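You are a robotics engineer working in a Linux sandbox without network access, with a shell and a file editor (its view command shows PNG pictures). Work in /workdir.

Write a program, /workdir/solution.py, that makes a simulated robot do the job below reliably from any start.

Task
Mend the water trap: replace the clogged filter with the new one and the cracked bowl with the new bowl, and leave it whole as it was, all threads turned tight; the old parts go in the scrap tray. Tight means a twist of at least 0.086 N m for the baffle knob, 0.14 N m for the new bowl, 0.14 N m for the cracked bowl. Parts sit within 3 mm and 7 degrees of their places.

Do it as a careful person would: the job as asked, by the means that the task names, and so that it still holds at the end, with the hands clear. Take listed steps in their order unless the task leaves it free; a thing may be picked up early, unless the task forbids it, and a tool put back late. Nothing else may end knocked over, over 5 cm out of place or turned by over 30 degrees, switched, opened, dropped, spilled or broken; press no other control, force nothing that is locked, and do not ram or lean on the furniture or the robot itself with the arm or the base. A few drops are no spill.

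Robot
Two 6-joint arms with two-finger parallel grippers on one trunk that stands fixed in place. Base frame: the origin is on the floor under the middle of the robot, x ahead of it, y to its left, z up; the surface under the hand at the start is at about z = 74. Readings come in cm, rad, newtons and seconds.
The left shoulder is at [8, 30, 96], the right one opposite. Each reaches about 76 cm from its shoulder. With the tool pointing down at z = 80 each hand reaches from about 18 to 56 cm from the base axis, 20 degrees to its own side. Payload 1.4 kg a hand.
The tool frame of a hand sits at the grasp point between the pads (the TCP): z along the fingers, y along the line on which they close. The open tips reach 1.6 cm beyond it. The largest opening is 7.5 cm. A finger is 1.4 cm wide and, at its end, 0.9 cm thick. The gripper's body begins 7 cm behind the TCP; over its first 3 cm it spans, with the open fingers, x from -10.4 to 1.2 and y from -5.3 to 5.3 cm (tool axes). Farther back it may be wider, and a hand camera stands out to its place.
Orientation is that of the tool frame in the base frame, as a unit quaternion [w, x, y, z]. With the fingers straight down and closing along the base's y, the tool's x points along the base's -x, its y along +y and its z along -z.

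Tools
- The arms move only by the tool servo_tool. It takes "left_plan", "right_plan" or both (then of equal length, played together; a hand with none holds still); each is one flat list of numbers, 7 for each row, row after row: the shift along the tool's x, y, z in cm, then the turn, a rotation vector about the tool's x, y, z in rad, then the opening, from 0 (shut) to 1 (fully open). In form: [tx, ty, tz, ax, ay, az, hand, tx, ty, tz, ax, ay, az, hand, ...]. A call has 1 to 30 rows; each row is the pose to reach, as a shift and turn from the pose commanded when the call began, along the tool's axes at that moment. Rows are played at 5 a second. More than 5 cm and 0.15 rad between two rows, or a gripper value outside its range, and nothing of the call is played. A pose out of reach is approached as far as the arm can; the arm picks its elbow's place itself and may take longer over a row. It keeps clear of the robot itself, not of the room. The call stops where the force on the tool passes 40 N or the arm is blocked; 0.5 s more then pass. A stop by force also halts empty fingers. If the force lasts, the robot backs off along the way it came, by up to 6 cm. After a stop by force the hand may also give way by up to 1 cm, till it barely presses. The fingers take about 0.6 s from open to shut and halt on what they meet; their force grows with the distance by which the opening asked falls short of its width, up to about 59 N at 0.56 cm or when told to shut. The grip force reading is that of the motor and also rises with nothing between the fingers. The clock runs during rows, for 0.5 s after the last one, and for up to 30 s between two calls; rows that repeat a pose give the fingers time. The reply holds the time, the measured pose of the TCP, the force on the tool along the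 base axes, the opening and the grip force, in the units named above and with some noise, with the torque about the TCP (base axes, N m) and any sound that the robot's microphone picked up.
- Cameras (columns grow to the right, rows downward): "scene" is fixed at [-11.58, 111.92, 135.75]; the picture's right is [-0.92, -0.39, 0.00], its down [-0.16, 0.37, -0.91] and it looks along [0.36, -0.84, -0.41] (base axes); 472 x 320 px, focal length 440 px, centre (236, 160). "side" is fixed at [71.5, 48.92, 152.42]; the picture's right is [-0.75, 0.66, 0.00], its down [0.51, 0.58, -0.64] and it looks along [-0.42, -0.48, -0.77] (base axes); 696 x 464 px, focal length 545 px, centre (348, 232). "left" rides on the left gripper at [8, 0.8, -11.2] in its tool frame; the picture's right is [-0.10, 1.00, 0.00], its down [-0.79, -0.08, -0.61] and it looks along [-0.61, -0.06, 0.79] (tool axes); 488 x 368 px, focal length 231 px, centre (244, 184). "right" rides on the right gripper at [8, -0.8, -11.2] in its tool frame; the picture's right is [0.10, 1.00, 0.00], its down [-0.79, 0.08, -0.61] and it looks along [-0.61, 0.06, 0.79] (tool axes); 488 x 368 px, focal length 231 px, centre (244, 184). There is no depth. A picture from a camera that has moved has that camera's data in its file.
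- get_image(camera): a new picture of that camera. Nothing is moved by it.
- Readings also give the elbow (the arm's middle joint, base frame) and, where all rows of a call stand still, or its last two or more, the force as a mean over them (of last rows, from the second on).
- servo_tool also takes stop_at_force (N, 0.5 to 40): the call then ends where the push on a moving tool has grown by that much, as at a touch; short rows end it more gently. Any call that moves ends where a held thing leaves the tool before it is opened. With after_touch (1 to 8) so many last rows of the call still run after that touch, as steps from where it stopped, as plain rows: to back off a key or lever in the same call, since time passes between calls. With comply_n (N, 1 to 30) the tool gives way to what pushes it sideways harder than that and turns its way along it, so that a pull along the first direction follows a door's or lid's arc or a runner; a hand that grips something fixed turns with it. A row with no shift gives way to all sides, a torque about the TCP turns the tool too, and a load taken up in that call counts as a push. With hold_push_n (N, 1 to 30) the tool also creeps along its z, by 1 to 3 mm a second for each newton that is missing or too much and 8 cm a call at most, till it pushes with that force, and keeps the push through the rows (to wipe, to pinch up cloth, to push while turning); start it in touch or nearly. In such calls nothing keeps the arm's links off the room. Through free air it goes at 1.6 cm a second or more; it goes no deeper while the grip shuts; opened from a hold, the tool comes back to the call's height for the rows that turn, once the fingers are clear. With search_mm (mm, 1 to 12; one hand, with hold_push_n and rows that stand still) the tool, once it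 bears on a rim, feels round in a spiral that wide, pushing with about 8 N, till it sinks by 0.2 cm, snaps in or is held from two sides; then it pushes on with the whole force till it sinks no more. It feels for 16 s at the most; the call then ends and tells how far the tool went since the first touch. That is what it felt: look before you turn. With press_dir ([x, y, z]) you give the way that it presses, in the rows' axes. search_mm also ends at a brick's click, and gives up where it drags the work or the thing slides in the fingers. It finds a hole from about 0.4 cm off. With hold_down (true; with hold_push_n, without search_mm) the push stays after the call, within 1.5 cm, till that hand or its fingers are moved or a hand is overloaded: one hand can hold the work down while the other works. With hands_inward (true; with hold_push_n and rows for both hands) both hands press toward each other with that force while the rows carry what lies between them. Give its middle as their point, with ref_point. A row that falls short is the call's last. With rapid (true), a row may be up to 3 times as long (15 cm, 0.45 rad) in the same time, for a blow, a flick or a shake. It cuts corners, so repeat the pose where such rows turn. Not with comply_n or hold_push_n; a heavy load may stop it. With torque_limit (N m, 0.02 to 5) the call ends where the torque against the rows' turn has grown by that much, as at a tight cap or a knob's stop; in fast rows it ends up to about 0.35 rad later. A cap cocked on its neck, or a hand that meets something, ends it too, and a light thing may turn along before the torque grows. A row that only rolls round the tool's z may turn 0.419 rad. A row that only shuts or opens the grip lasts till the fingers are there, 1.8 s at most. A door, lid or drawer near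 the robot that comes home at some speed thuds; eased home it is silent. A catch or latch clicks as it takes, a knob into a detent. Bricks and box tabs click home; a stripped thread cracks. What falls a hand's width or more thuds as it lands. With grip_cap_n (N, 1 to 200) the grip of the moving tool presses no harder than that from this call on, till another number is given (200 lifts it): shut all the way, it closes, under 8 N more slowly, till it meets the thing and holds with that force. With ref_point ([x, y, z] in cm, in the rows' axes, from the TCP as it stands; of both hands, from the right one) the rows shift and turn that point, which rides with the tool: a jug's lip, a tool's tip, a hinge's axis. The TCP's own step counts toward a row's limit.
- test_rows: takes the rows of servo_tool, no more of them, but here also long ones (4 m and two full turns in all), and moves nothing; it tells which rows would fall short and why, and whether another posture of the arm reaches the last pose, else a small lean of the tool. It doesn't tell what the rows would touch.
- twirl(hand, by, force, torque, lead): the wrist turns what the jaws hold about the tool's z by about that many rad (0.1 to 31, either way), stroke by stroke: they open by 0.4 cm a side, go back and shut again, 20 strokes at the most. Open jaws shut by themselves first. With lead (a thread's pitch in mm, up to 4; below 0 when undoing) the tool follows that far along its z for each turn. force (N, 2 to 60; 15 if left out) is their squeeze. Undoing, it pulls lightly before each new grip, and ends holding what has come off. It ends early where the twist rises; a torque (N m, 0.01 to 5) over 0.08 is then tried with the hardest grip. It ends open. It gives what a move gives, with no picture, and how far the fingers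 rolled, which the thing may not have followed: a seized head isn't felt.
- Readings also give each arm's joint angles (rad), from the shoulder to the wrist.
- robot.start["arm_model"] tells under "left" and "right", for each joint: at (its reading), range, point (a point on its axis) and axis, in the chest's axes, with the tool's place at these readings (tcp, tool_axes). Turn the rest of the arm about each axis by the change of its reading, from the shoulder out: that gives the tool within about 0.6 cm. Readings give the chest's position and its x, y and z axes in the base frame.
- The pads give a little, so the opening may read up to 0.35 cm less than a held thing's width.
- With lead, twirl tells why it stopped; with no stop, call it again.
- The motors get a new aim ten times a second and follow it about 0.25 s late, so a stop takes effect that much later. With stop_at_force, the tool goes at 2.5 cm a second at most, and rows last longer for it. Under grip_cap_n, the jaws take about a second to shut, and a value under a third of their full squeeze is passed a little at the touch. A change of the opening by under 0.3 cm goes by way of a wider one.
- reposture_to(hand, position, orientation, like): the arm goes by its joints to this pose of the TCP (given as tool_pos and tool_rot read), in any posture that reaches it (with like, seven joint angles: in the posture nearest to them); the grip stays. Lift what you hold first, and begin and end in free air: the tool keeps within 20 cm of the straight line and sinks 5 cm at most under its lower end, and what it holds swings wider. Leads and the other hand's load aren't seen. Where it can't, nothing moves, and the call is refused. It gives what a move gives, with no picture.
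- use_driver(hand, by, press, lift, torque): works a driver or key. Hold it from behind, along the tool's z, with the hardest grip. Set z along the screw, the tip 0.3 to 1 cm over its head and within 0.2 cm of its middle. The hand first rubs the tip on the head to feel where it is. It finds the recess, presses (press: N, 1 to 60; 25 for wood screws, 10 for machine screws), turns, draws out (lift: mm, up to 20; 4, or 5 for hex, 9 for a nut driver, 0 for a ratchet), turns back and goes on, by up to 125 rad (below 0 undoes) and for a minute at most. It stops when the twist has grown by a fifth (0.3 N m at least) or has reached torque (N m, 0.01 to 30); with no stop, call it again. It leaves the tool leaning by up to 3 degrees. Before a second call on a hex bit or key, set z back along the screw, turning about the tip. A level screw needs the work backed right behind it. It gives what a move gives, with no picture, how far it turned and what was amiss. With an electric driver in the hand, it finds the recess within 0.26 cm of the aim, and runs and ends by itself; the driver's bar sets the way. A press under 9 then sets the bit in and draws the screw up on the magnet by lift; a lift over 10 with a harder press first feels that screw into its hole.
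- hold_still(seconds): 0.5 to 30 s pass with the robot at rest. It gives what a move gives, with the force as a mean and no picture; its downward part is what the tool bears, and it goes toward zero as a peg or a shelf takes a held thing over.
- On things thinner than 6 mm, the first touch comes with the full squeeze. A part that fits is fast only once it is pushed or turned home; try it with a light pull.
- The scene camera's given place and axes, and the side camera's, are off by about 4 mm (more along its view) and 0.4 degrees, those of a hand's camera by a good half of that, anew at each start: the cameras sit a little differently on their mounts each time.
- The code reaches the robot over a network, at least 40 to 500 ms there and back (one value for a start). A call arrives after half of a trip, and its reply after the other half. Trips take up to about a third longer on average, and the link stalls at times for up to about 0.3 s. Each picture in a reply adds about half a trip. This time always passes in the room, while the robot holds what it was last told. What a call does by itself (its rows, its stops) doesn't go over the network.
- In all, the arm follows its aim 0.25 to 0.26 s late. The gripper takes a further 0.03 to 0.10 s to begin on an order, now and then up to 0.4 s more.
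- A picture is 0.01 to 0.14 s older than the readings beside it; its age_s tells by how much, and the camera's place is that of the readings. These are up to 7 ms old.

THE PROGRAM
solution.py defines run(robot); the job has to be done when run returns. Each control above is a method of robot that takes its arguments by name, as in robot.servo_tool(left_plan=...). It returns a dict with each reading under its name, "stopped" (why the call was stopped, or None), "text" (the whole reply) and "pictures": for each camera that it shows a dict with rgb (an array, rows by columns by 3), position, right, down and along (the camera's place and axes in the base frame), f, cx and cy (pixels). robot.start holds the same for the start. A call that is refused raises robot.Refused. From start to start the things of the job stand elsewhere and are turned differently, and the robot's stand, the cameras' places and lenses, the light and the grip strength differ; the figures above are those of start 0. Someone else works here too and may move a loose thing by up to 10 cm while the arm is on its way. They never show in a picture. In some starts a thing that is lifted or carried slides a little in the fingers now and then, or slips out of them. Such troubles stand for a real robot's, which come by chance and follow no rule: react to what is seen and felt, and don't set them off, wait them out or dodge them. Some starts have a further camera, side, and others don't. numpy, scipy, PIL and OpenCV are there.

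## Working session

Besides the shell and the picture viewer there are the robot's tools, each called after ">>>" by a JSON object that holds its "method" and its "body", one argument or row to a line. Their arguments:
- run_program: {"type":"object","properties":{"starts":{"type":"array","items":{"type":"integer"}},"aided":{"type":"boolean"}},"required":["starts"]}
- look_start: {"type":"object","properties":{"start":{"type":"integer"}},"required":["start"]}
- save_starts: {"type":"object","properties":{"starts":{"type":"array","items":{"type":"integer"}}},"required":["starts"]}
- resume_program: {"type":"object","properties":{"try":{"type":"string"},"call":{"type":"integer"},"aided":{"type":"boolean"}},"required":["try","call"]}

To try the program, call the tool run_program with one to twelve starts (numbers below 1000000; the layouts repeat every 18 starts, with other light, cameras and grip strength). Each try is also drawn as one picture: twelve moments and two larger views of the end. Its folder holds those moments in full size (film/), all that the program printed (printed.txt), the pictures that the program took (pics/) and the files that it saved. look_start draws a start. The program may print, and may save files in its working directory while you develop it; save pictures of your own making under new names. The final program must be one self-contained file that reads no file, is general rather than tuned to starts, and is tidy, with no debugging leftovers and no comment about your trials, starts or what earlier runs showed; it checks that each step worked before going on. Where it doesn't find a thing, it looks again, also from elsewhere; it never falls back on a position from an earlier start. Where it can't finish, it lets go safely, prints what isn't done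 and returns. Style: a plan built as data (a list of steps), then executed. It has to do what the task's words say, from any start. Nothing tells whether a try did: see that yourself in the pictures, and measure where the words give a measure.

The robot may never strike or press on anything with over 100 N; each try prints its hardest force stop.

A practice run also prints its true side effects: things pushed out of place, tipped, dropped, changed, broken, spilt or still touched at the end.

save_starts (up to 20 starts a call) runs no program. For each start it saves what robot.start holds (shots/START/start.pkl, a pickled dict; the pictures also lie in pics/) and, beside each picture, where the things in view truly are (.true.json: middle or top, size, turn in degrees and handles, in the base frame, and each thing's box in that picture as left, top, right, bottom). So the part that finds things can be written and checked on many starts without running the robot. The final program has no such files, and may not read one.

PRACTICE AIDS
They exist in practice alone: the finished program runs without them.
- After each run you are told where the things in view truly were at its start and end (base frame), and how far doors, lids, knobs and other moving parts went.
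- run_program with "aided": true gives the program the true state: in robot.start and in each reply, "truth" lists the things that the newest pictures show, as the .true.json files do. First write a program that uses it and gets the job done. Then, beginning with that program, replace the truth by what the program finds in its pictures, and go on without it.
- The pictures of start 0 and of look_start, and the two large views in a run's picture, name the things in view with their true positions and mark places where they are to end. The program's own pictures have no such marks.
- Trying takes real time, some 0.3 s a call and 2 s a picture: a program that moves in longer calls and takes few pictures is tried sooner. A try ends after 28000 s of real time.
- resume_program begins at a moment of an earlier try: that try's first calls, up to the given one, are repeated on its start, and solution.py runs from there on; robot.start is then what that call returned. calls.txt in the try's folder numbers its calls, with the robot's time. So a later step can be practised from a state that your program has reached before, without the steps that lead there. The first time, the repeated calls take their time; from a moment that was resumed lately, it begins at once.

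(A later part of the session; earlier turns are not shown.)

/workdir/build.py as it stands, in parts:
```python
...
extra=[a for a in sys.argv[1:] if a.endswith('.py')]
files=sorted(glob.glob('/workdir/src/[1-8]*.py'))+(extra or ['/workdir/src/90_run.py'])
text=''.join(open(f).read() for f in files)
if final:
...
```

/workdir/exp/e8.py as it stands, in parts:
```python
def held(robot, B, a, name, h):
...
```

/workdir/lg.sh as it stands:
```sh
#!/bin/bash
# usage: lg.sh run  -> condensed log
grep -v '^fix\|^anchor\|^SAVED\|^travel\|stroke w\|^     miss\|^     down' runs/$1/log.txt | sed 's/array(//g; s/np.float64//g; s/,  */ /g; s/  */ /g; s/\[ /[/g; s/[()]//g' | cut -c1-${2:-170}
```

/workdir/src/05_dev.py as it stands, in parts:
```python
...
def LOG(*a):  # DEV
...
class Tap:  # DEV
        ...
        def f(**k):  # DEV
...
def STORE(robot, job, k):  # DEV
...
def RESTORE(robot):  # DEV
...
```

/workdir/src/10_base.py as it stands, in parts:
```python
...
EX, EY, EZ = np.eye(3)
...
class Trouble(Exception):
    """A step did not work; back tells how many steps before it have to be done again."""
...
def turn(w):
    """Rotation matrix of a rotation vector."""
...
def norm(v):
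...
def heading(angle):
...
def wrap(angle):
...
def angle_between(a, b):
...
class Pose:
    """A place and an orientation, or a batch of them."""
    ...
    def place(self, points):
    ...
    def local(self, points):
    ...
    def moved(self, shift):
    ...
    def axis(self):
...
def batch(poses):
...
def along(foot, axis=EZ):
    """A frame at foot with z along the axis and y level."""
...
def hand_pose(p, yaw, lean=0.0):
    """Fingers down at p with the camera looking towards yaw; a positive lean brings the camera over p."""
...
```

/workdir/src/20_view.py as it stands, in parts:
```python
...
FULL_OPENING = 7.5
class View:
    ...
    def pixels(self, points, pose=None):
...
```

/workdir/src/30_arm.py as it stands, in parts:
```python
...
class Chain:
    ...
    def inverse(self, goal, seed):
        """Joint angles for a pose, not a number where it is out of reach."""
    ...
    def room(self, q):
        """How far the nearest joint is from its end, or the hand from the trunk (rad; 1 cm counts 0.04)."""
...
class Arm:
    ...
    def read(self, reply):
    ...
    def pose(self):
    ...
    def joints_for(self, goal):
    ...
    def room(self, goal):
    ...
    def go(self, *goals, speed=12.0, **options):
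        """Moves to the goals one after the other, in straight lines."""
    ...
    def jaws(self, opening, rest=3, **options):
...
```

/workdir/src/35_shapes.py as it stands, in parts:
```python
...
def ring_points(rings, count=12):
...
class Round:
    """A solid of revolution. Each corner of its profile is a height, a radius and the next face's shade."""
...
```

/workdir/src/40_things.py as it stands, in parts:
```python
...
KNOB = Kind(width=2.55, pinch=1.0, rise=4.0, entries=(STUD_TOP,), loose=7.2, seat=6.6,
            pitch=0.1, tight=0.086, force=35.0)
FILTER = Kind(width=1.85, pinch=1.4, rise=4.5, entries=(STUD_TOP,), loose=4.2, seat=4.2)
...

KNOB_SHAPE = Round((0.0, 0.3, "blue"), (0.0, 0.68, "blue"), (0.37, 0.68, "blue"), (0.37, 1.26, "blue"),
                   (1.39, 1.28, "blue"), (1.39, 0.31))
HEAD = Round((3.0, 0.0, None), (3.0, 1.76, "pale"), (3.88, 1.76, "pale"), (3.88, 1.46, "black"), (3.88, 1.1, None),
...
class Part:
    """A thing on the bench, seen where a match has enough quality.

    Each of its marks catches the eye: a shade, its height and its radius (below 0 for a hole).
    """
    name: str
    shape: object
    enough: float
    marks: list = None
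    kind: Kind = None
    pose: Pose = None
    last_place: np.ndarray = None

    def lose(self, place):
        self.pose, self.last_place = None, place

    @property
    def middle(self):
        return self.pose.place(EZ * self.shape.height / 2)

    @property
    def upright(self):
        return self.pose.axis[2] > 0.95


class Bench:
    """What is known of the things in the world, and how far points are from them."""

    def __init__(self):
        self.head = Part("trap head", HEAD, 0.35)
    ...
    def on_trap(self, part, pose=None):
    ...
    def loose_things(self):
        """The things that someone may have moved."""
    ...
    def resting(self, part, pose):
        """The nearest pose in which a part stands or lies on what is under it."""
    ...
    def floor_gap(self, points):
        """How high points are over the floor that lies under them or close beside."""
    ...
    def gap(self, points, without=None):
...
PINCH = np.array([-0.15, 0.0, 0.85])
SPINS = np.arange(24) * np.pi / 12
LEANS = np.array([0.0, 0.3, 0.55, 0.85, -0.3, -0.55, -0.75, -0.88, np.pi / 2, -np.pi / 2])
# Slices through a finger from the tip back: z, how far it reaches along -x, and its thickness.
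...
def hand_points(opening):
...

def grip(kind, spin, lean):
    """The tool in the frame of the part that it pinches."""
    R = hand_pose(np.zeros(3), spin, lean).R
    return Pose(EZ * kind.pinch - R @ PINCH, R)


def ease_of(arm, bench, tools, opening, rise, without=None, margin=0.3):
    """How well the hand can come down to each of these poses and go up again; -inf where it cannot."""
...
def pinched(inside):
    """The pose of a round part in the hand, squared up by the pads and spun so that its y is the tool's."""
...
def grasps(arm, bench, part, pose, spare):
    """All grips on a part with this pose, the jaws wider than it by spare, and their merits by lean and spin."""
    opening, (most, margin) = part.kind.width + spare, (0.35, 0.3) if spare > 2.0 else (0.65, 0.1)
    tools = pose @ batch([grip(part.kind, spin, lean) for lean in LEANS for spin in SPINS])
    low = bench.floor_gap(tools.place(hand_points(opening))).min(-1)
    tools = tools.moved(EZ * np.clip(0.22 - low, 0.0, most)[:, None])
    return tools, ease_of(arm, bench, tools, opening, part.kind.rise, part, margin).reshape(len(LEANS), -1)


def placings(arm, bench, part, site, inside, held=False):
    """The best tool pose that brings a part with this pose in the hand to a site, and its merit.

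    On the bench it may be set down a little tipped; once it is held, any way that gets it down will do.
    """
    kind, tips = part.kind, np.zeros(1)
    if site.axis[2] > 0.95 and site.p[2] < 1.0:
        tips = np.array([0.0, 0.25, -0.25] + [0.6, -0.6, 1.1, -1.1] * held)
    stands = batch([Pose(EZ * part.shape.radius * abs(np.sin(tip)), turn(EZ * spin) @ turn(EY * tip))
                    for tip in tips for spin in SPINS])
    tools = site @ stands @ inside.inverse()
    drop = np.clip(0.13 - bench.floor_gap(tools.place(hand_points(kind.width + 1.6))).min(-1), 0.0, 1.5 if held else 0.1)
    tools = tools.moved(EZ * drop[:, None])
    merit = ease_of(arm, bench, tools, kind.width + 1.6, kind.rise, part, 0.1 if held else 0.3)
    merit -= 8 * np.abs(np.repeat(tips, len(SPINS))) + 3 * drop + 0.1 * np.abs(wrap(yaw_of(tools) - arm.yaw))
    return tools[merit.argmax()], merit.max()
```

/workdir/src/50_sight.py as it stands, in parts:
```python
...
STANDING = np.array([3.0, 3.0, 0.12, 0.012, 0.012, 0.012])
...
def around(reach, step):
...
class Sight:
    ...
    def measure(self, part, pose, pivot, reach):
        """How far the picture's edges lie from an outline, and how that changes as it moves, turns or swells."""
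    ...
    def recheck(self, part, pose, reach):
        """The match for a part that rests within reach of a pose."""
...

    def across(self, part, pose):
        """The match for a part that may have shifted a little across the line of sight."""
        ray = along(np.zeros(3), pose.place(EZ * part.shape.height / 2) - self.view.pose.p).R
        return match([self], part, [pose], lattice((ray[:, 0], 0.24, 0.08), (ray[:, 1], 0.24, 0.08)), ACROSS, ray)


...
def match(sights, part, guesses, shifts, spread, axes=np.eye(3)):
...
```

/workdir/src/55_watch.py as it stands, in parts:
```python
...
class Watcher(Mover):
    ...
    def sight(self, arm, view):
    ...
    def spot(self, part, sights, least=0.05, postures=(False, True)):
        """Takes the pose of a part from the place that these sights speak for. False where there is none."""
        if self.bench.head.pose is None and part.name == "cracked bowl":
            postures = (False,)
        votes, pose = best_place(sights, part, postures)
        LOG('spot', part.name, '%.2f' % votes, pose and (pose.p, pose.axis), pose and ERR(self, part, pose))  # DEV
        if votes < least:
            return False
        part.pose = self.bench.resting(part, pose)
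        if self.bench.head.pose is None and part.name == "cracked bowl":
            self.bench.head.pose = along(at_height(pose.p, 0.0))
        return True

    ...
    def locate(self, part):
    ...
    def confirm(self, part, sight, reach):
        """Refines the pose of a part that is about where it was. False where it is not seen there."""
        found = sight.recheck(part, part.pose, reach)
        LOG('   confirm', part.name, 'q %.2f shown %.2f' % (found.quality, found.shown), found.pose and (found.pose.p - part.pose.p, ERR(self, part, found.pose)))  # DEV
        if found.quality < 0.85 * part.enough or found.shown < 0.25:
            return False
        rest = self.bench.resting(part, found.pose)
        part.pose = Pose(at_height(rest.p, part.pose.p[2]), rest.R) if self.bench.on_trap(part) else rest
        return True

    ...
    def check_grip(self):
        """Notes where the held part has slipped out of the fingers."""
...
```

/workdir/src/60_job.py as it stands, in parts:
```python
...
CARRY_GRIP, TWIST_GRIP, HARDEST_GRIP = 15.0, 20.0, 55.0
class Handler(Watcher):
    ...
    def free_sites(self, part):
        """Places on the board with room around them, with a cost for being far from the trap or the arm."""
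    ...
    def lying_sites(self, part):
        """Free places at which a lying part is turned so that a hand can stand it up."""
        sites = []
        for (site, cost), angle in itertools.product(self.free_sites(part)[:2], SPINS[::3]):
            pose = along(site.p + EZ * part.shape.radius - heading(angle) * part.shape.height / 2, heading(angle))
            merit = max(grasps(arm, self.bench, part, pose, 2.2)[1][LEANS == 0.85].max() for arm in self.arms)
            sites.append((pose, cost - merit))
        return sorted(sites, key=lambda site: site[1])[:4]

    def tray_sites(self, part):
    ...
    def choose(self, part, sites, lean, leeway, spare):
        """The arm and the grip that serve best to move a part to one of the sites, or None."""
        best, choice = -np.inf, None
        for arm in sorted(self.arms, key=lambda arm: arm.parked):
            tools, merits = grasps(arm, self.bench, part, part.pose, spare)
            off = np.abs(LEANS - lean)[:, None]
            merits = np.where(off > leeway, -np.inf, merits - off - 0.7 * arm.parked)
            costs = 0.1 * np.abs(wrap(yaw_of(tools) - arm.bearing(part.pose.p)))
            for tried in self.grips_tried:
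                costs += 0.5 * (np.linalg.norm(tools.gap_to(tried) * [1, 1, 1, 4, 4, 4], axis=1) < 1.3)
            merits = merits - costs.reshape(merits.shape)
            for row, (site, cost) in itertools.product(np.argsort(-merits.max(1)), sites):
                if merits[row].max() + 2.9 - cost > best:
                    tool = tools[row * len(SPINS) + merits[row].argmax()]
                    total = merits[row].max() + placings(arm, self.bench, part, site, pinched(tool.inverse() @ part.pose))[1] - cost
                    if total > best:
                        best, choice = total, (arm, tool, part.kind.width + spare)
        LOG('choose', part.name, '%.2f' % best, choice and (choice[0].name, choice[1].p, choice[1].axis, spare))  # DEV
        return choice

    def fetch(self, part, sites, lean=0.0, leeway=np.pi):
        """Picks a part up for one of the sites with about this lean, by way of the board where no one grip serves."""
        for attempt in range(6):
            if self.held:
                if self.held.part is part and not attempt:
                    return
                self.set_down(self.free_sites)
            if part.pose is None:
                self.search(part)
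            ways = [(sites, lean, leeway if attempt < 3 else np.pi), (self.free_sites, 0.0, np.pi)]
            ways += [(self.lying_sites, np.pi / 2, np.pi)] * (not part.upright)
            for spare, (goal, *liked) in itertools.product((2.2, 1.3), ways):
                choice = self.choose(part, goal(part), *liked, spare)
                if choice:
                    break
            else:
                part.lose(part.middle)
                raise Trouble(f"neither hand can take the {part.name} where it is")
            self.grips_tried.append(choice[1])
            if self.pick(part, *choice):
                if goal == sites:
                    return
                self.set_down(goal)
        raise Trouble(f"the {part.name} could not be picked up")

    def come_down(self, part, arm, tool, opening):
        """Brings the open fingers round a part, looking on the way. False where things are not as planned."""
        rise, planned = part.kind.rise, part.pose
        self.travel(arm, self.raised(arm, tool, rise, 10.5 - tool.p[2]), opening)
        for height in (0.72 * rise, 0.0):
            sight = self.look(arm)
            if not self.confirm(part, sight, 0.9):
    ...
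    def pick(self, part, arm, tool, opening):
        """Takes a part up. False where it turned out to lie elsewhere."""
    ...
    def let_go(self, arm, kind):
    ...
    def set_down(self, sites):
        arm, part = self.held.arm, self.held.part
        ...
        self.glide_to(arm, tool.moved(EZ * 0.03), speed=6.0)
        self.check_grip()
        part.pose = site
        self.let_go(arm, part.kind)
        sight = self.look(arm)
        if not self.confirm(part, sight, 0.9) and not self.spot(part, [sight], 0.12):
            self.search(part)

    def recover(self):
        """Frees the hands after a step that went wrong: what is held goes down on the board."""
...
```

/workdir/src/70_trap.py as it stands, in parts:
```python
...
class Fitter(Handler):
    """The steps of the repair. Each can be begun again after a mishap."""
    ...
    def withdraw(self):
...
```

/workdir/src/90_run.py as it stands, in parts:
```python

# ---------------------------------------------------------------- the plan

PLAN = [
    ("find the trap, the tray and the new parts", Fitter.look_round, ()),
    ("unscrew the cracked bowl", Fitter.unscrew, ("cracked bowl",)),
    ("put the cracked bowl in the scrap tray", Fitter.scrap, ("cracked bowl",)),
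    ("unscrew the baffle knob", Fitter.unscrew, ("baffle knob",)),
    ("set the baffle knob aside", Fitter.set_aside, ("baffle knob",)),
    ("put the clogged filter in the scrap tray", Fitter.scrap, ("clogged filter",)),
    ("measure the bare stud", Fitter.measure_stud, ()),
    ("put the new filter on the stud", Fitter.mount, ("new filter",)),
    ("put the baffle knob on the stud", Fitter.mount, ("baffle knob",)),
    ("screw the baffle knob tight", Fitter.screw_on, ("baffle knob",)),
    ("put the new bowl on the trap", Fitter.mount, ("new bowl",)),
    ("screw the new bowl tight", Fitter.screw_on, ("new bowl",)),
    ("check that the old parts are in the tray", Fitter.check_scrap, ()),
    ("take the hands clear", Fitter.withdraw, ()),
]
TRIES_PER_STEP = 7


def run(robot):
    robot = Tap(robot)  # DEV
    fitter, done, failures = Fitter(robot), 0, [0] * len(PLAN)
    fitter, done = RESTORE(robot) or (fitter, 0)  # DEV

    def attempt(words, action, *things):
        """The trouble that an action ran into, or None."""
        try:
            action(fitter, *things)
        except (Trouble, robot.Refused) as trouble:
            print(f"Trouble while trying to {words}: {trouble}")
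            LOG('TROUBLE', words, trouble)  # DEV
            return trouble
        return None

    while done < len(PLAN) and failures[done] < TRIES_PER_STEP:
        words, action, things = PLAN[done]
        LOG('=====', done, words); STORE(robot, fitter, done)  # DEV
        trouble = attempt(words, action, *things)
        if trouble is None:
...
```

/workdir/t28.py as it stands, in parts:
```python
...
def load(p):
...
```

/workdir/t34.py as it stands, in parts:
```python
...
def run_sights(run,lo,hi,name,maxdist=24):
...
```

```bash
cd /workdir && free -g | head -2 && cat > t36.py <<'EOF'
from t34 import *
def flipped(pose): return along(pose.place(EZ*1.76),-pose.axis)
def ev(s,part,pose):
    found,J,strength,shade,borders,share=s.measure(part,pose,pose.p,1.5)
    y=pose.local(s.last.points); r=np.hypot(y[:,0],y[:,1])
    k=(r>0.5)&(r<0.9)
    return k.sum(), np.mean(strength[k]) if k.any() else 0, np.median(strength[k]) if k.any() else 0
out=[]
for s in run_sights('032_start11',170,420,'baffle knob',24):
    if not(s.T['tilt']>80 and s.view.opening>3 and abs(s.T['yaw']+90)<8): continue
    part=s.bench.parts['baffle knob']; m=s.recheck(part,along(s.c+EX*0.9,-EX),0.6)
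    if m.pose: out.append([m.quality,*ev(s,part,flipped(m.pose))])
out=np.array(out); print(np.percentile(out,[0,10,50,90,100],axis=0)*[1,1,100,100])
out=[]
for r in ('032_start7','031_start2','031_start16','031_start1','032_start3','031_start5','031_start10','032_start12','032_start8'):
  for s in run_sights(r,100,330,'baffle knob',24):
    if s.T['tilt']>2 or s.view.k%2: continue
    part=s.bench.parts['baffle knob']; m=match([s],part,[along(s.c-EZ*0.7)],around(0.3,0.14),STANDING)
    if m.pose and m.quality>0.5 and m.shown>0.6: out.append([m.quality,*ev(s,part,flipped(m.pose))])
out=np.array(out); print(len(out)); print(np.percentile(out,[0,10,50,90,97,100],axis=0)*[1,1,100,100])
EOF
python3 t36.py
```

```text
               total        used        free      shared  buff/cache   available
Mem:               3           0           3           0           0           3
[[ 0.24 35.    8.26  8.93]
 [ 0.33 35.   10.06 10.11]
 [ 0.74 37.   15.37 15.42]
 [ 0.85 40.   19.33 19.03]
 [ 0.89 44.   28.11 28.62]]
148
[[ 0.63 21.    0.23  0.  ]
 [ 0.7  35.    0.55  0.  ]
 [ 0.8  35.    2.01  1.65]
 [ 0.88 37.6   4.03  2.83]
 [ 0.92 41.    8.63  3.44]
 [ 0.97 44.   12.47  3.79]]
```

```bash
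cd /workdir && python3 - <<'EOF'
def sub(p,a,b,n=1):
    s=open(p).read(); assert s.count(a)>=1,(p,a); assert n!=1 or s.count(a)==1,(p,a,s.count(a)); open(p,'w').write(s.replace(a,b))
T='src/40_things.py'
sub(T,'''KNOB_SHAPE = Round((0.0, 0.3, "blue"), (0.0, 0.68, "blue"), (0.37, 0.68, "blue"), (0.37, 1.26, "blue"),
                   (1.39, 1.28, "blue"), (1.39, 0.31))''','''BOSS_HEIGHT, BOSS_RADIUS = 0.37, 0.68
KNOB_SHAPE = Round((0.0, 0.3, "blue"), (0.0, BOSS_RADIUS, "blue"), (BOSS_HEIGHT, BOSS_RADIUS, "blue"),
                   (BOSS_HEIGHT, 1.26, "blue"), (1.39, 1.28, "blue"), (1.39, 0.31))''')
sub(T,'''    last_place: np.ndarray = None

''','''    last_place: np.ndarray = None
    may_have_tumbled: bool = False

''')
sub(T,'''        return self.pose.axis[2] > 0.95

''','''        return self.pose.axis[2] > 0.95

    @property
    def lying(self):
        return abs(self.pose.axis[2]) < 0.7

''')
sub(T,'LEANS = np.array([0.0, 0.3, 0.55, 0.85, -0.3, -0.55, -0.75, -0.88, np.pi / 2, -np.pi / 2])',
      'LEANS = np.array([0.0, 0.3, 0.55, 0.85, -0.3, -0.55, -0.75, -0.88, np.pi / 2, -np.pi / 2, 2.3, -2.3])')
S='src/50_sight.py'
sub(S,'''    def across(self, part, pose):''','''    def right_way_round(self, knob, pose):
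        """This pose of the knob or the reversed one, whichever has its boss where the picture has it."""
        poses = [pose, along(pose.place(EZ * (BOSS_HEIGHT + knob.shape.height)), -pose.axis)]
        facing, averted = sorted(poses, key=lambda way: way.axis @ (self.view.pose.p - pose.p))
        edges = self.edges(knob, facing)[0]
        edges = edges[np.abs(np.hypot(*facing.local(edges.points).T[:2]) - BOSS_RADIUS) < 0.1]
        if len(edges.points) < 12:
            return pose
        found, strength = self.view.edges(self.sharp, self.view.pixels(edges.points), edges.tangents, 1.5, 0)
        LOG('   boss %.3f' % np.median(strength * (np.abs(found) < 1.4)), 'facing' if facing is pose else 'averted')  # DEV
        return facing if np.median(strength * (np.abs(found) < 1.4)) > 0.055 else averted

    def across(self, part, pose):''')
W='src/55_watch.py'
sub(W,'''        part.pose = self.bench.resting(part, pose)
        if self.bench.head.pose is None and''','''        part.pose, part.may_have_tumbled = self.bench.resting(part, pose), True
        if self.bench.head.pose is None and''')
sub(W,'''        if found.quality < 0.85 * part.enough or found.shown < 0.25:
            return False
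''','''        if found.quality < (0.55 if part.lying else 0.85) * part.enough or found.shown < 0.25:
            return False
        if part.kind is KNOB and part.may_have_tumbled:
            found.pose, part.may_have_tumbled = sight.right_way_round(part, found.pose), False
''')
J='src/60_job.py'
sub(J,'off = np.abs(LEANS - lean)[:, None]','off = np.abs(wrap(LEANS - lean))[:, None]')
s=open(J).read()
a=s.index('    def fetch(self'); b=s.index('    def come_down(')
s=s[:a]+'''    def plan_move(self, part, sites, lean=0.0, leeway=np.pi):
        """Where to take a part next, to the sites or else by way of the board, and how to grip it. None where no grip fits."""
        ways = [(sites, lean, leeway), (self.free_sites, 0.0, np.pi)]
        ways += [(self.lying_sites, np.pi / 2, np.pi)] * (not part.upright)
        for spare, (goal, *liked) in itertools.product((2.2, 1.3), ways):
            choice = self.choose(part, goal(part), *liked, spare)
            if choice:
                self.grips_tried.append(choice[1])
                return goal, choice
        return None

    def fetch(self, part, sites, lean=0.0, leeway=np.pi):
        """Picks a part up for one of the sites, with about this lean."""
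        for attempt in range(8):
            if self.held:
                if self.held.part is part and not attempt:
                    return
                self.set_down(self.free_sites)
            self.locate(part)
            move = self.plan_move(part, sites, lean, leeway if attempt < 4 else np.pi)
            if move and self.pick(part, *move[1]):
                if move[0] == sites:
                    return
                self.set_down(move[0])
            elif not move and not self.draw_out(part) and not self.make_room(part):
                part.lose(part.middle)
                raise Trouble(f"neither hand can take the {part.name} where it is")
        raise Trouble(f"the {part.name} could not be picked up")

    def make_room(self, part):
        """Moves the nearest loose part further from this one. False where none is near that can be taken."""
        others = [other for other in self.bench.loose_things() if other.kind and other is not part]
        for other in sorted(others, key=lambda other: norm(other.middle - part.middle)):
            move = norm(other.middle - part.middle) < 8.0 and self.plan_move(other, self.free_sites)
            if move:
                if self.pick(other, *move[1]):
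                    self.set_down(move[0])
                return True
        return False

    def draw_out(self, part):
        """Pinches a lying part by its ends and draws it away from what is beside it. False where there is no room to."""
        bench, opening = self.bench, part.shape.height + 1.1
        if not part.lying or opening > FULL_OPENING:
            return False
        yaws = np.arctan2(part.pose.axis[1], part.pose.axis[0]) + np.add.outer([np.pi / 2, -np.pi / 2], [0.0, 0.25, -0.25]).ravel()
        hands = batch([hand_pose(part.middle, yaw, lean) for yaw in yaws for lean in (0.0, 0.3, -0.3, 0.55, -0.55)])
        tools = hands.moved(-hands.R @ PINCH)
        tools = tools.moved(EZ * np.clip(0.22 - bench.floor_gap(tools.place(hand_points(opening))).min(-1), 0.0, 0.6)[:, None])
        merits = np.array([ease_of(arm, bench, tools, opening, part.kind.rise, part, 0.1) for arm in self.arms])
        which, k = np.unravel_index(merits.argmax(), merits.shape)
        arm, tool, shifts = self.arms[which], tools[k], np.array([3.5 * heading(angle) for angle in SPINS])
        points = np.vstack([tool.place(hand_points(part.shape.height)), part.pose.place(ring_points(part.shape.rings))])
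        gaps = np.array([bench.gap(points + share * shifts[:, None] + EZ * 0.3, part).min(-1) for share in (0.0, 0.3, 0.6, 1.0)])
        ends = batch([tool.moved(shift) for shift in shifts])
        gain = np.where(gaps.min(0) > np.minimum(gaps[0], 0.3) - 0.05, gaps[-1] - gaps[0], 0.0)
        gain *= np.isfinite(ease_of(arm, bench, ends, part.kind.width + 1.6, part.kind.rise, part))
        LOG('draw out', part.name, merits.max(), gain.max(), shifts[gain.argmax()])  # DEV
        if not np.isfinite(merits.max()) or gain.max() < 0.5:
            return False
        if self.come_down(part, arm, tool, opening):
            arm.jaws(0.0, grip_cap_n=CARRY_GRIP)
            start, shift = arm.pose, shifts[gain.argmax()]
            arm.go(start.moved(EZ * 0.4), start.moved(EZ * 0.4 + shift), start.moved(shift), speed=4.0)
            self.leave_at(arm, part, part.pose.moved(shift))
        return True

'''+s[b:]
s=s.replace('''        self.check_grip()
        part.pose = site
        self.let_go(arm, part.kind)
        sight''','''        self.check_grip()
        self.leave_at(arm, part, site)

    def leave_at(self, arm, part, site):
        """Lets go of a part that has been brought to a site, and sees how it has come to rest."""
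        part.pose = site
        self.let_go(arm, part.kind)
        sight''')
open(J,'w').write(s)
R='src/90_run.py'
open(R,'w').write('''

# ---------------------------------------------------------------- the plan

@dataclass
class Step:
    """One step of the repair. Where one that is not needed by the next cannot be done, the work goes on."""
    words: str
    action: object
    things: tuple = ()
    needed: bool = True


PLAN = [
    Step("find the trap, the tray and the new parts", Fitter.look_round),
    Step("unscrew the cracked bowl", Fitter.unscrew, ("cracked bowl",)),
    Step("put the cracked bowl in the scrap tray", Fitter.scrap, ("cracked bowl",), needed=False),
    Step("unscrew the baffle knob", Fitter.unscrew, ("baffle knob",)),
    Step("set the baffle knob aside", Fitter.set_aside, ("baffle knob",)),
    Step("put the clogged filter in the scrap tray", Fitter.scrap, ("clogged filter",), needed=False),
    Step("measure the bare stud", Fitter.measure_stud),
    Step("put the new filter on the stud", Fitter.mount, ("new filter",)),
    Step("put the baffle knob on the stud", Fitter.mount, ("baffle knob",)),
    Step("screw the baffle knob tight", Fitter.screw_on, ("baffle knob",)),
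    Step("put the new bowl on the trap", Fitter.mount, ("new bowl",)),
    Step("screw the new bowl tight", Fitter.screw_on, ("new bowl",)),
    Step("check that the old parts are in the tray", Fitter.check_scrap),
]
FREE_THE_HANDS = Step("free the hands", Fitter.recover)
WITHDRAW = Step("take the hands clear", Fitter.withdraw)
TRIES_PER_STEP, TRIES_WHERE_NOT_NEEDED = 7, 4


def run(robot):
    robot = Tap(robot)  # DEV
    fitter, done, failures = Fitter(robot), 0, [0] * len(PLAN)
    fitter, done = RESTORE(robot) or (fitter, 0)  # DEV

    def attempt(step):
        """The trouble that a step ran into, or None."""
        try:
            step.action(fitter, *step.things)
        except (Trouble, robot.Refused) as trouble:
            print(f"Trouble while trying to {step.words}: {trouble}")
            LOG('TROUBLE', step.words, trouble)  # DEV
            return trouble
        return None

    while done < len(PLAN) and failures[done] < TRIES_PER_STEP:
        step = PLAN[done]
        LOG('=====', done, step.words); STORE(robot, fitter, done)  # DEV
        trouble = attempt(step)
        if trouble is None:
            done += 1
            continue
        failures[done] += 1
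        put_off = not step.needed and failures[done] >= TRIES_WHERE_NOT_NEEDED
        done += 1 if put_off else -getattr(trouble, "back", 0)
        all(attempt(FREE_THE_HANDS) for _ in range(3))
    left = PLAN[done:]
    if all(attempt(WITHDRAW) for _ in range(3)):
        left.append(WITHDRAW)
    print("Not done: " + "; ".join(step.words for step in left) if left else "The water trap is mended.")
''')
EOF
cat > exp/e40.py <<'EOF'


def run(robot):
    robot = Tap(robot); f = Fitter(robot); b = f.bench; robot.job = f
    def step(a, *x):
        for _ in range(3):
            LOG('=====', getattr(a, '__name__', a), x)
            try: return a(*x)
            except Trouble as t: LOG('TROUBLE', t); print('trouble', t); f.recover()
    def lay(part, choose_site):
        # lay a part down at a site of the experiment's choosing
        f.fetch(part, choose_site, 0.85); f.set_down(choose_site)
    step(f.look_round); step(f.unscrew, 'cracked bowl'); step(f.scrap, 'cracked bowl'); step(f.unscrew, 'baffle knob'); step(f.set_aside, 'baffle knob')
    knob = b.parts['baffle knob']
    def lying(part): return [(along(s.p + EZ * part.shape.radius - heading(a) * part.shape.height / 2, heading(a)), c) for s, c in f.free_sites(part)[:2] for a in SPINS[::2]]
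    step(lay, knob, lying)
    # pick it up the other way and stand it on its head
    for _ in range(3):
        tools = [(m, arm, t[k]) for arm in f.arms for t, ms in [grasps(arm, b, knob, knob.pose, 2.2)] for k, m in enumerate(ms.ravel()) if abs(LEANS[k // 24]) == 2.3 and np.isfinite(m)]
        LOG('head grips', len(tools))
        if not tools: break
        m, arm, tool = max(tools, key=lambda t: t[0])
        if f.pick(knob, arm, tool, 4.7):
            site = lambda part: [(along(s.p + EZ * 1.45, -EZ), c) for s, c in f.free_sites(part)]
            step(f.set_down, site); break
    knob.lose(knob.middle)
    STORE(robot, f, 5)
    step(f.scrap, 'clogged filter'); step(f.measure_stud)
    flt = b.parts['new filter']
    step(lay, flt, lying)
    # lay it along the nest by its ends
    flt.lose(flt.middle)
    step(f.mount, 'new filter'); step(f.mount, 'baffle knob')
    f.withdraw()
EOF
python3 build.py exp/e40.py
```

```text
(no output)
```

>>> {"method": "run_program", "body": {
  "starts": [13,15],
  "aided": true
}}

```text
start 13: the program ran to its end; ended at 2654 s after 1328 calls; force stops 0; side effects: none; picture: runs/033_start13/film.png
truly, at the start (base frame, cm): new filter middle [28.2, 8.3, 76.2], turned 106.0 degrees; new bowl middle [26.9, 29.5, 77.6], turned -112.0 degrees; cracked bowl middle [35.5, 6.5, 81.6], turned -90.0 degrees; scrap tray top [36.0, -8.0, 75.4], turned -90.0 degrees; water trap head middle [35.0, 6.5, 78.7], turned -90.0 degrees; scrap tray middle [36.0, -8.0, 76.2], turned -90.0 degrees; repair board middle [40.5, 5.0, 75.0], turned -90.0 degrees; trap leaflet middle [70.1, 4.6, 87.3], turned -87.0 degrees
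truly, at the end (base frame, cm): swirl vane middle [35.6, 6.5, 78.6], turned -90.0 degrees; new filter middle [34.1, 17.6, 77.6], turned 123.0 degrees; baffle knob middle [33.9, 17.4, 75.7], turned 43.0 degrees; new bowl middle [26.9, 29.5, 77.6], turned -112.0 degrees; clogged filter middle [38.5, -7.5, 76.6], turned -14.0 degrees; cracked bowl middle [32.2, -7.7, 79.0], turned 39.0 degrees; scrap tray top [36.0, -8.0, 75.4], turned -90.0 degrees; scrap tray middle [36.0, -8.0, 76.2], turned -90.0 degrees; water trap head middle [35.1, 6.5, 78.7], turned -90.0 degrees
trouble the baffle knob could not be picked up
trouble the baffle knob could not be picked up
trouble the baffle knob could not be picked up
trouble the new filter could not be picked up
trouble the new filter could not be picked up
trouble the new filter could not be picked up
trouble the fingers missed the new filter
trouble the fingers missed the new filter
trouble the fingers missed the new filter
trouble not found: baffle knob
trouble not found: baffle knob
trouble not found: baffle knob

start 15: the program crashed; ended at 1723 s after 814 calls; force stops 0; side effects: none; picture: runs/033_start15/film.png
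truly, at the start (base frame, cm): new filter middle [39.9, -7.2, 76.2], turned 138.0 degrees; new bowl middle [34.8, 9.7, 78.6], turned 52.0 degrees; cracked bowl middle [30.5, -8.5, 81.6], turned -90.0 degrees; scrap tray top [31.0, -23.0, 75.4], turned -90.0 degrees; scrap tray middle [31.0, -23.0, 76.2], turned -90.0 degrees; water trap head middle [30.1, -8.5, 78.7], turned -90.0 degrees; repair board middle [35.5, -10.0, 75.0], turned -90.0 degrees; trap leaflet middle [68.9, -10.4, 87.3], turned -94.0 degrees
truly, at the end (base frame, cm): swirl vane middle [30.5, -8.6, 78.6], turned -90.0 degrees; new filter middle [26.8, 1.8, 77.6], turned 134.0 degrees; baffle knob middle [26.6, 2.0, 75.7], turned -105.0 degrees; new bowl middle [34.8, 9.7, 78.6], turned 52.0 degrees; cracked bowl middle [34.7, -23.1, 79.0], turned 168.0 degrees; scrap tray top [31.0, -23.0, 75.4], turned -90.0 degrees; water trap head middle [30.0, -8.5, 78.7], turned -90.0 degrees; repair board middle [35.5, -10.0, 75.0], turned -90.0 degrees; scrap tray middle [31.0, -23.0, 76.2], turned -90.0 degrees; trap leaflet middle [68.9, -10.4, 87.3], turned -94.0 degrees
trouble the baffle knob could not be picked up
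trouble the baffle knob could not be picked up
trouble the baffle knob could not be picked up
trouble the new filter could not be picked up
trouble the new filter could not be picked up
trouble the new filter could not be picked up
Traceback (most recent call last):
  File "solution.py", line 2307, in run
    flt.lose(flt.middle)
             ^^^^^^^^^^
  File "solution.py", line 1053, in middle
    return self.pose.place(EZ * self.shape.height / 2)
           ^^^^^^^^^^^^^^^
AttributeError: 'NoneType' object has no attribute 'place'
```

```bash
cd /workdir; ./lg.sh 033_start15 170 | grep -v 'spot .* None None' | awk '/lay/{p=1} p' | head -24; ls runs/033_start15/*.pkl
```

```text
===== lay Partname='baffle knob' shape=<<run_path>.Round object at 0x7fd3c91f12b0> enough=0.45 marks=['blue' 0.9 1.3] kind=Kindwidth=2.55 pinch=1.0 rise=4.0 entries=7.5, 
 [-0. -1. 0.],
 [0. 0. 1.]] last_place=[-5.02 1.53 7.16] may_have_tumbled=False <function run.<locals>.lying at 0x7fd3c89e3240>
choose baffle knob -inf None
choose baffle knob 5.05 'right' [-8.98 11.72 1.85] [0. 0. -1.] 2.2
 confirm baffle knob q 0.81 shown 1.00 [-0.02 0.01 0.02] 'E[0. -0.03 0.02] t0'
 confirm baffle knob q 0.85 shown 1.00 [-0.01 -0.02 0.06] 'E[-0.01 -0.05 0.06] t0'
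 confirm baffle knob q 0.78 shown 1.00 [0.01 -0. 0.08] 'E[-0. -0.06 0.07] t0'
 at the part miss [-0.03 -0.13 -0.28]
 gripped baffle knob 2.45
 confirm baffle knob q 0.74 shown 1.00 [-0.03 0.04 0.03] 'E[-0. -0.03 0.03] t0'
 in hand baffle knob q 0.82 of 0.74 shift 0.02 err E[-0.02 0.01 0.02] t0 w 2.45
 in hand baffle knob q 0.89 of 0.74 shift 0.02 err E[0. 0. -0.03] t0 w 2.45
 confirm baffle knob q 0.86 shown 1.00 [-0.03 -0.16 0.03] 'E[0.07 0.03 0.02] t0'
choose baffle knob -inf None
choose baffle knob 4.71 'right' [-9.13 11.45 1.91] [0.08 0.29 -0.96] 2.2
 confirm baffle knob q 0.86 shown 1.00 [-0.02 0. 0.04] 'E[0.05 0.03 0.03] t0'
 confirm baffle knob q 0.88 shown 1.00 [0.04 -0.04 0.04] 'E[0.08 -0.01 0.03] t0'
 confirm baffle knob q 0.71 shown 1.00 [-0.04 0.01 0.04] 'E[0.05 -0. 0.04] t0'
 at the part miss [0.01 0.06 -0.16]
 gripped baffle knob 2.54
 confirm baffle knob q 0.81 shown 1.00 [0.02 0.17 -0.06] 'E[0.09 0.15 -0.06] t0'
 in hand baffle knob q 0.82 of 0.82 shift 0.02 err E[0.03 0.1 -0.03] t0 w 2.54
 in hand baffle knob q 0.84 of 0.82 shift 0.02 err E[0.03 0.1 0. ] t0 w 2.54
runs/033_start15/calls.pkl
runs/033_start15/state_5_606.pkl
runs/033_start15/views.pkl
```

```bash
cd /workdir && cat > t37.py <<'EOF'
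exec(open('t28.py').read().split("if __name__")[0])
job=load('runs/032_start7/'+sorted(f for f in os.listdir('runs/032_start7') if f.startswith('state_5'))[0])
b=job.bench
for name in ('baffle knob','new filter'):
    part=b.parts[name]; part.may_have_tumbled=False
    site=job.free_sites(part)[0][0]; print(name,site.p)
    for post,pose in (('up',site),('head',along(site.p+EZ*part.shape.height,-EZ)),('lie',along(site.p+EZ*part.shape.radius,EY))):
        part.pose=pose
        for spare in (2.2,1.3):
            print(post,spare,np.max([grasps(a,b,part,pose,spare)[1].max(1) for a in job.arms],0))
    for lean in (0.55,0.7,0.85,1.0,-0.55,-0.7,-0.85,-1.0):
        t=hand_pose(np.zeros(3),0,lean); t=t.moved(-t.R@PINCH)
        pts=t.place(hand_points(3.5)); k=pts[:,2].argmin()
        print(' world lean',lean,'lowest under pinch %.2f'%pts[k,2],hand_points(3.5)[k])
EOF
python3 t37.py
```

```text
baffle knob [-10.  11.   0.]
up 2.2 [ 3.   3.   3.  -inf  3.   3.   3.   2.4 -inf -inf -inf -inf]
up 1.3 [3.   3.   3.   -inf 3.   3.   3.   2.69 -inf -inf -inf -inf]
head 2.2 [-inf -inf -inf -inf -inf -inf -inf -inf -inf -inf -inf -inf]
head 1.3 [-inf -inf -inf -inf -inf -inf -inf -inf -inf -inf -inf -inf]
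lie 2.2 [-inf -inf -inf -inf -inf -inf -inf -inf -inf 2.62 -inf 2.47]
lie 1.3 [-inf -inf -inf -inf -inf -inf -inf -inf 2.17 2.92 -inf 2.47]
 world lean 0.55 lowest under pinch -1.16 [-6.2   1.75 -1.5 ]
 world lean 0.7 lowest under pinch -2.10 [-6.2   1.75 -1.5 ]
 world lean 0.85 lowest under pinch -3.56 [-10.2    1.75  -5.2 ]
 world lean 1.0 lowest under pinch -5.19 [-10.2    1.75  -5.2 ]
 world lean -0.55 lowest under pinch -1.01 [0.55 1.75 1.6 ]
 world lean -0.7 lowest under pinch -1.02 [0.55 1.75 1.6 ]
 world lean -0.85 lowest under pinch -1.02 [0.55 1.75 1.6 ]
 world lean -1.0 lowest under pinch -3.02 [ 11.5  -2.6 -11.7]
new filter [ 5. -1.  0.]
up 2.2 [3.   2.93 -inf -inf 3.   3.   3.   3.   -inf -inf -inf -inf]
up 1.3 [3.   2.93 -inf -inf 3.   3.   3.   3.   -inf -inf -inf -inf]
head 2.2 [-inf -inf -inf -inf -inf -inf -inf -inf -inf -inf   3. -inf]
head 1.3 [-inf -inf -inf -inf -inf -inf -inf -inf -inf -inf   3. -inf]
lie 2.2 [-inf -inf -inf 2.59 -inf -inf -inf -inf 2.91 2.95 -inf -inf]
lie 1.3 [-inf -inf -inf 2.59 -inf -inf -inf -inf 2.91 2.95 -inf -inf]
 world lean 0.55 lowest under pinch -1.16 [-6.2   1.75 -1.5 ]
 world lean 0.7 lowest under pinch -2.10 [-6.2   1.75 -1.5 ]
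 world lean 0.85 lowest under pinch -3.56 [-10.2    1.75  -5.2 ]
 world lean 1.0 lowest under pinch -5.19 [-10.2    1.75  -5.2 ]
 world lean -0.55 lowest under pinch -1.01 [0.55 1.75 1.6 ]
 world lean -0.7 lowest under pinch -1.02 [0.55 1.75 1.6 ]
 world lean -0.85 lowest under pinch -1.02 [0.55 1.75 1.6 ]
 world lean -1.0 lowest under pinch -3.02 [ 11.5  -2.6 -11.7]
```

```bash
cd /workdir && cat > sub.py <<'EOF'
def sub(p,a,b):
    p='/workdir/src/'+[f for f in __import__('os').listdir('/workdir/src') if f.startswith(str(p))][0]
    s=open(p).read(); assert s.count(a)==1,(p,a,s.count(a)); open(p,'w').write(s.replace(a,b))
EOF
python3 - <<'EOF'
from sub import sub
sub(40,'LEANS = np.array([0.0, 0.3, 0.55, 0.85, -0.3, -0.55, -0.75, -0.88, np.pi / 2, -np.pi / 2, 2.3, -2.3])',
 'LEANS = np.array([0.0, 0.3, 0.55, 0.7, 0.85, -0.3, -0.55, -0.75, -0.88, np.pi / 2, -np.pi / 2, 2.27, -2.3])\nRIGHTING = np.isin(LEANS, (0.7, 0.85))')
sub(40,'''    tools = tools.moved(EZ * np.clip(0.22 - low, 0.0, most)[:, None])
''','''    tools = tools.moved(EZ * np.clip(0.22 - low, 0.0, most if pose.axis[2] > -0.7 else 0.9)[:, None])
''')
sub(40,'''    if site.axis[2] > 0.95 and site.p[2] < 1.0:
        tips = np.array([0.0, 0.25, -0.25] + [0.6, -0.6, 1.1, -1.1] * held)
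    stands = batch([Pose(EZ * part.shape.radius * abs(np.sin(tip)), turn(EZ * spin) @ turn(EY * tip))
                    for tip in tips for spin in SPINS])
    tools = site @ stands @ inside.inverse()
''','''    if not bench.on_trap(part, site):
        tips = np.array([0.0, 0.25, -0.25] + [0.6, -0.6, 1.1, -1.1] * held)
    stands = site @ batch([Pose(np.zeros(3), turn(EZ * spin) @ turn(EY * tip)) for tip in tips for spin in SPINS])
    lowest = stands.place(ring_points(part.shape.rings, len(SPINS)))[..., 2].min(-1)
    tools = stands.moved(EZ * (lowest[0] - lowest)[:, None]) @ inside.inverse()
''')
sub(40,'''def grip(kind, spin, lean):''','''def reversed_at(pose, height):
    """The pose of a round part turned end for end about the point at this height on its axis."""
    return along(pose.place(EZ * 2 * height), -pose.axis)


def grip(kind, spin, lean):''')
sub(50,'poses = [pose, along(pose.place(EZ * (BOSS_HEIGHT + knob.shape.height)), -pose.axis)]','poses = [pose, reversed_at(pose, (BOSS_HEIGHT + knob.shape.height) / 2)]')
sub(60,'''            merit = max(grasps(arm, self.bench, part, pose, 2.2)[1][LEANS == 0.85].max() for arm in self.arms)
            sites.append((pose, cost - merit))
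        return sorted(sites, key=lambda site: site[1])[:4]
''','''            sites.append((pose, cost - self.ease_of_righting(part, pose)))
        return sorted(sites, key=lambda site: site[1])[:8]

    def ease_of_righting(self, part, pose):
        return max(grasps(arm, self.bench, part, pose, 2.2)[1][RIGHTING].max() for arm in self.arms)
''')
sub(60,'''        ways = [(sites, lean, leeway), (self.free_sites, 0.0, np.pi)]
''','''        if part.kind is FILTER and part.lying:
            either_way = (part.pose, reversed_at(part.pose, part.shape.height / 2))
            part.pose = max(either_way, key=lambda pose: self.ease_of_righting(part, pose))
        ways = [(sites, lean, leeway), (self.free_sites, 0.0, np.pi)]
''')
EOF
cat > t37.py <<'EOF'
exec(open('t28.py').read().split("if __name__")[0])
import time
job=load('runs/032_start7/'+sorted(f for f in os.listdir('runs/032_start7') if f.startswith('state_5'))[0])
b=job.bench
LOG=lambda *a:None
for name in ('baffle knob','new filter','new bowl'):
    part=b.parts[name]; part.may_have_tumbled=False; keep=part.pose
    site=job.free_sites(part)[0][0]; print(name,site.p)
    for post,pose in [('up',site),('head',along(site.p+EZ*part.shape.height,-EZ))]+[('lie',b.resting(part,along(site.p+EZ*part.shape.radius,heading(a)))) for a in SPINS[::4]]:
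        part.pose=pose; t=time.time(); chain=[]
        for _ in range(5):
            mv=job.plan_move(part,job.trap_sites,part.kind.lean,part.kind.leeway)
            if not mv: chain.append('NONE'); break
            goal,(arm,tool,op)=mv; ins=pinched(tool.inverse()@part.pose)
            st,_,tl,mer=max([(s,c,*placings(arm,b,part,s,ins,True)) for s,c in goal(part)],key=lambda o:o[3]-o[1])
            chain.append('%s %s %.2f->%.2f tip %.2f m %.1f'%(goal.__name__[:5],arm.name[0],angle_between(tool.axis,-EZ),angle_between(tl.axis,-EZ),angle_between((tl@ins).axis,st.axis),mer))
            if goal==job.trap_sites: break
            part.pose=st
        print(' ',post,chain,'%.0fs'%(time.time()-t))
    part.pose=keep
EOF
python3 t37.py
```

```text
baffle knob [-10.  11.   0.]
  up ['trap_ r 0.30->0.30 tip 0.00 m 3.0'] 1s
  head ['lying r 0.87->0.45 tip 0.25 m 1.0', 'lying r 0.00->0.00 tip 0.00 m 2.7', 'free_ r 0.87->0.45 tip 0.25 m 1.0', 'trap_ r 0.30->0.30 tip 0.00 m 3.0'] 13s
  lie ['lying r 0.73->0.73 tip 0.00 m 2.8', 'lying l 0.00->0.00 tip 0.00 m 2.8', 'lying l 0.00->0.00 tip 0.00 m 2.8', 'lying l 0.72->0.72 tip 0.00 m 2.7', 'free_ r 0.87->0.45 tip 0.25 m 1.0'] 23s
  lie ['lying l 0.00->0.00 tip 0.00 m 2.8', 'lying l 0.72->0.72 tip 0.00 m 2.7', 'free_ r 0.87->0.45 tip 0.25 m 1.0', 'trap_ r 0.30->0.30 tip 0.00 m 3.0'] 13s
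  lie ['free_ l 0.87->0.45 tip 0.25 m 0.8', 'trap_ r 0.55->0.55 tip 0.00 m 3.0'] 3s
  lie ['free_ r 0.87->0.45 tip 0.25 m 1.0', 'trap_ r 0.30->0.30 tip 0.00 m 3.0'] 3s
  lie ['free_ r 0.87->0.45 tip 0.25 m 1.0', 'trap_ r 0.55->0.55 tip 0.00 m 3.0'] 3s
  lie ['lying r 0.00->0.00 tip 0.00 m 2.7', 'free_ r 0.87->0.45 tip 0.25 m 1.0', 'trap_ r 0.30->0.30 tip 0.00 m 3.0'] 8s
new filter [ 5. -1.  0.]
  up ['trap_ r 0.30->0.30 tip 0.00 m 2.6'] 1s
  head ['NONE'] 7s
  lie ['NONE'] 6s
  lie ['NONE'] 6s
  lie ['lying r 0.00->0.00 tip 0.00 m 2.7', 'free_ r 0.72->0.60 tip 0.25 m 0.8', 'trap_ r 0.30->0.30 tip 0.00 m 2.6'] 10s
  lie ['free_ r 0.72->0.60 tip 0.25 m 0.8', 'trap_ r 0.00->0.00 tip 0.00 m 2.6'] 4s
  lie ['lying r 0.00->0.00 tip 0.00 m 2.7', 'free_ r 0.72->0.60 tip 0.25 m 0.8', 'trap_ r 0.00->0.00 tip 0.00 m 2.6'] 10s
  lie ['free_ r 0.72->0.60 tip 0.25 m 0.8', 'trap_ r 0.00->0.00 tip 0.00 m 2.6'] 4s
new bowl [ 6. -1.  0.]
  up ['trap_ r 0.00->0.00 tip 0.00 m 3.0'] 1s
  head ['lying r 0.84->0.73 tip 0.00 m 2.4', 'trap_ l 0.87->0.70 tip 0.00 m 2.9'] 14s
  lie ['NONE'] 6s
  lie ['NONE'] 6s
  lie ['trap_ r 0.75->0.85 tip 0.00 m 3.0'] 0s
  lie ['trap_ r 0.75->0.85 tip 0.00 m 3.0'] 0s
  lie ['trap_ r 0.75->0.85 tip 0.00 m 3.0'] 0s
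  lie ['lying r 0.03->0.00 tip 0.00 m 2.7', 'trap_ r 0.72->0.85 tip 0.00 m 3.0'] 7s
```

```bash
cd /workdir && cat > t38.py <<'EOF'
exec(open('t28.py').read().split("if __name__")[0])
job=load('runs/032_start7/'+sorted(f for f in os.listdir('runs/032_start7') if f.startswith('state_5'))[0])
b=job.bench
part=b.parts['new filter']; site=job.free_sites(part)[0][0]
print([s.p for s,c in job.free_sites(part)], job.arms[0].calibration.board, job.arms[0].shoulder)
for a in SPINS[::4]:
    pose=b.resting(part,along(site.p+EZ*part.shape.radius,heading(a)))
    print('%.2f'%a,[grasps(x,b,part,pose,2.2)[1].max(1) for x in job.arms][0])
arm=job.arms[0]
for yaw in np.arange(-3,3.1,0.5): print('%.1f'%yaw,[ '%.2f'%arm.room(hand_pose([6,-1,z],yaw)) for z in (2,6.5)],arm.joints_for(hand_pose([6,-1,2],yaw)))
EOF
python3 t38.py
```

```text
[array([ 5., -1.,  0.]), array([-4., 10.,  0.]), array([5., 5., 0.]), array([ 2., 10.,  0.]), array([ 9., -8.,  0.]), array([  9., -14.,   0.])] [44.98 -9.93 75.  ] [-39.92 -19.87  16.71]
0.00 [-inf -inf -inf -inf -inf -inf -inf -inf -inf -inf -inf -inf -inf]
1.05 [-inf -inf -inf -inf -inf -inf -inf -inf -inf -inf -inf -inf -inf]
2.09 [-inf -inf -inf -inf -inf -inf -inf -inf -inf 3.   2.35 -inf -inf]
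3.14 [-inf -inf -inf 2.54 3.   -inf -inf -inf -inf 2.88 -inf -inf -inf]
4.19 [-inf -inf -inf -inf -inf -inf -inf -inf -inf   3. -inf -inf -inf]
5.24 [-inf -inf -inf -inf -inf -inf -inf -inf -inf 2.81 3.   -inf 2.94]
-3.0 ['-0.84', '-0.85'] [ 0.41  0.91  1.37  0.88  1.54 -2.9 ]
-2.5 ['-0.77', '-0.77'] [0.36 0.91 1.36 0.88 1.54 2.83]
-2.0 ['-0.23', '-0.23'] [0.32 0.95 1.28 0.93 1.54 2.29]
-1.5 ['0.29', '0.29'] [0.3  1.04 1.11 1.01 1.54 1.77]
-1.0 ['0.26', '0.22'] [0.3  1.15 0.88 1.12 1.54 1.27]
-0.5 ['0.13', '0.03'] [0.32 1.31 0.57 1.28 1.54 0.79]
0.0 ['-9.00', '-9.00'] [nan nan nan nan nan nan]
0.5 ['-9.00', '-9.00'] [nan nan nan nan nan nan]
1.0 ['-9.00', '-9.00'] [nan nan nan nan nan nan]
1.5 ['0.20', '0.15'] [ 0.46  1.23  0.73  1.2   1.54 -1.07]
2.0 ['0.30', '0.27'] [ 0.48  1.09  1.    1.07  1.54 -1.56]
2.5 ['-0.01', '-0.01'] [ 0.47  0.99  1.2   0.97  1.54 -2.06]
3.0 ['-0.54', '-0.54'] [ 0.43  0.92  1.33  0.9   1.54 -2.6 ]
```

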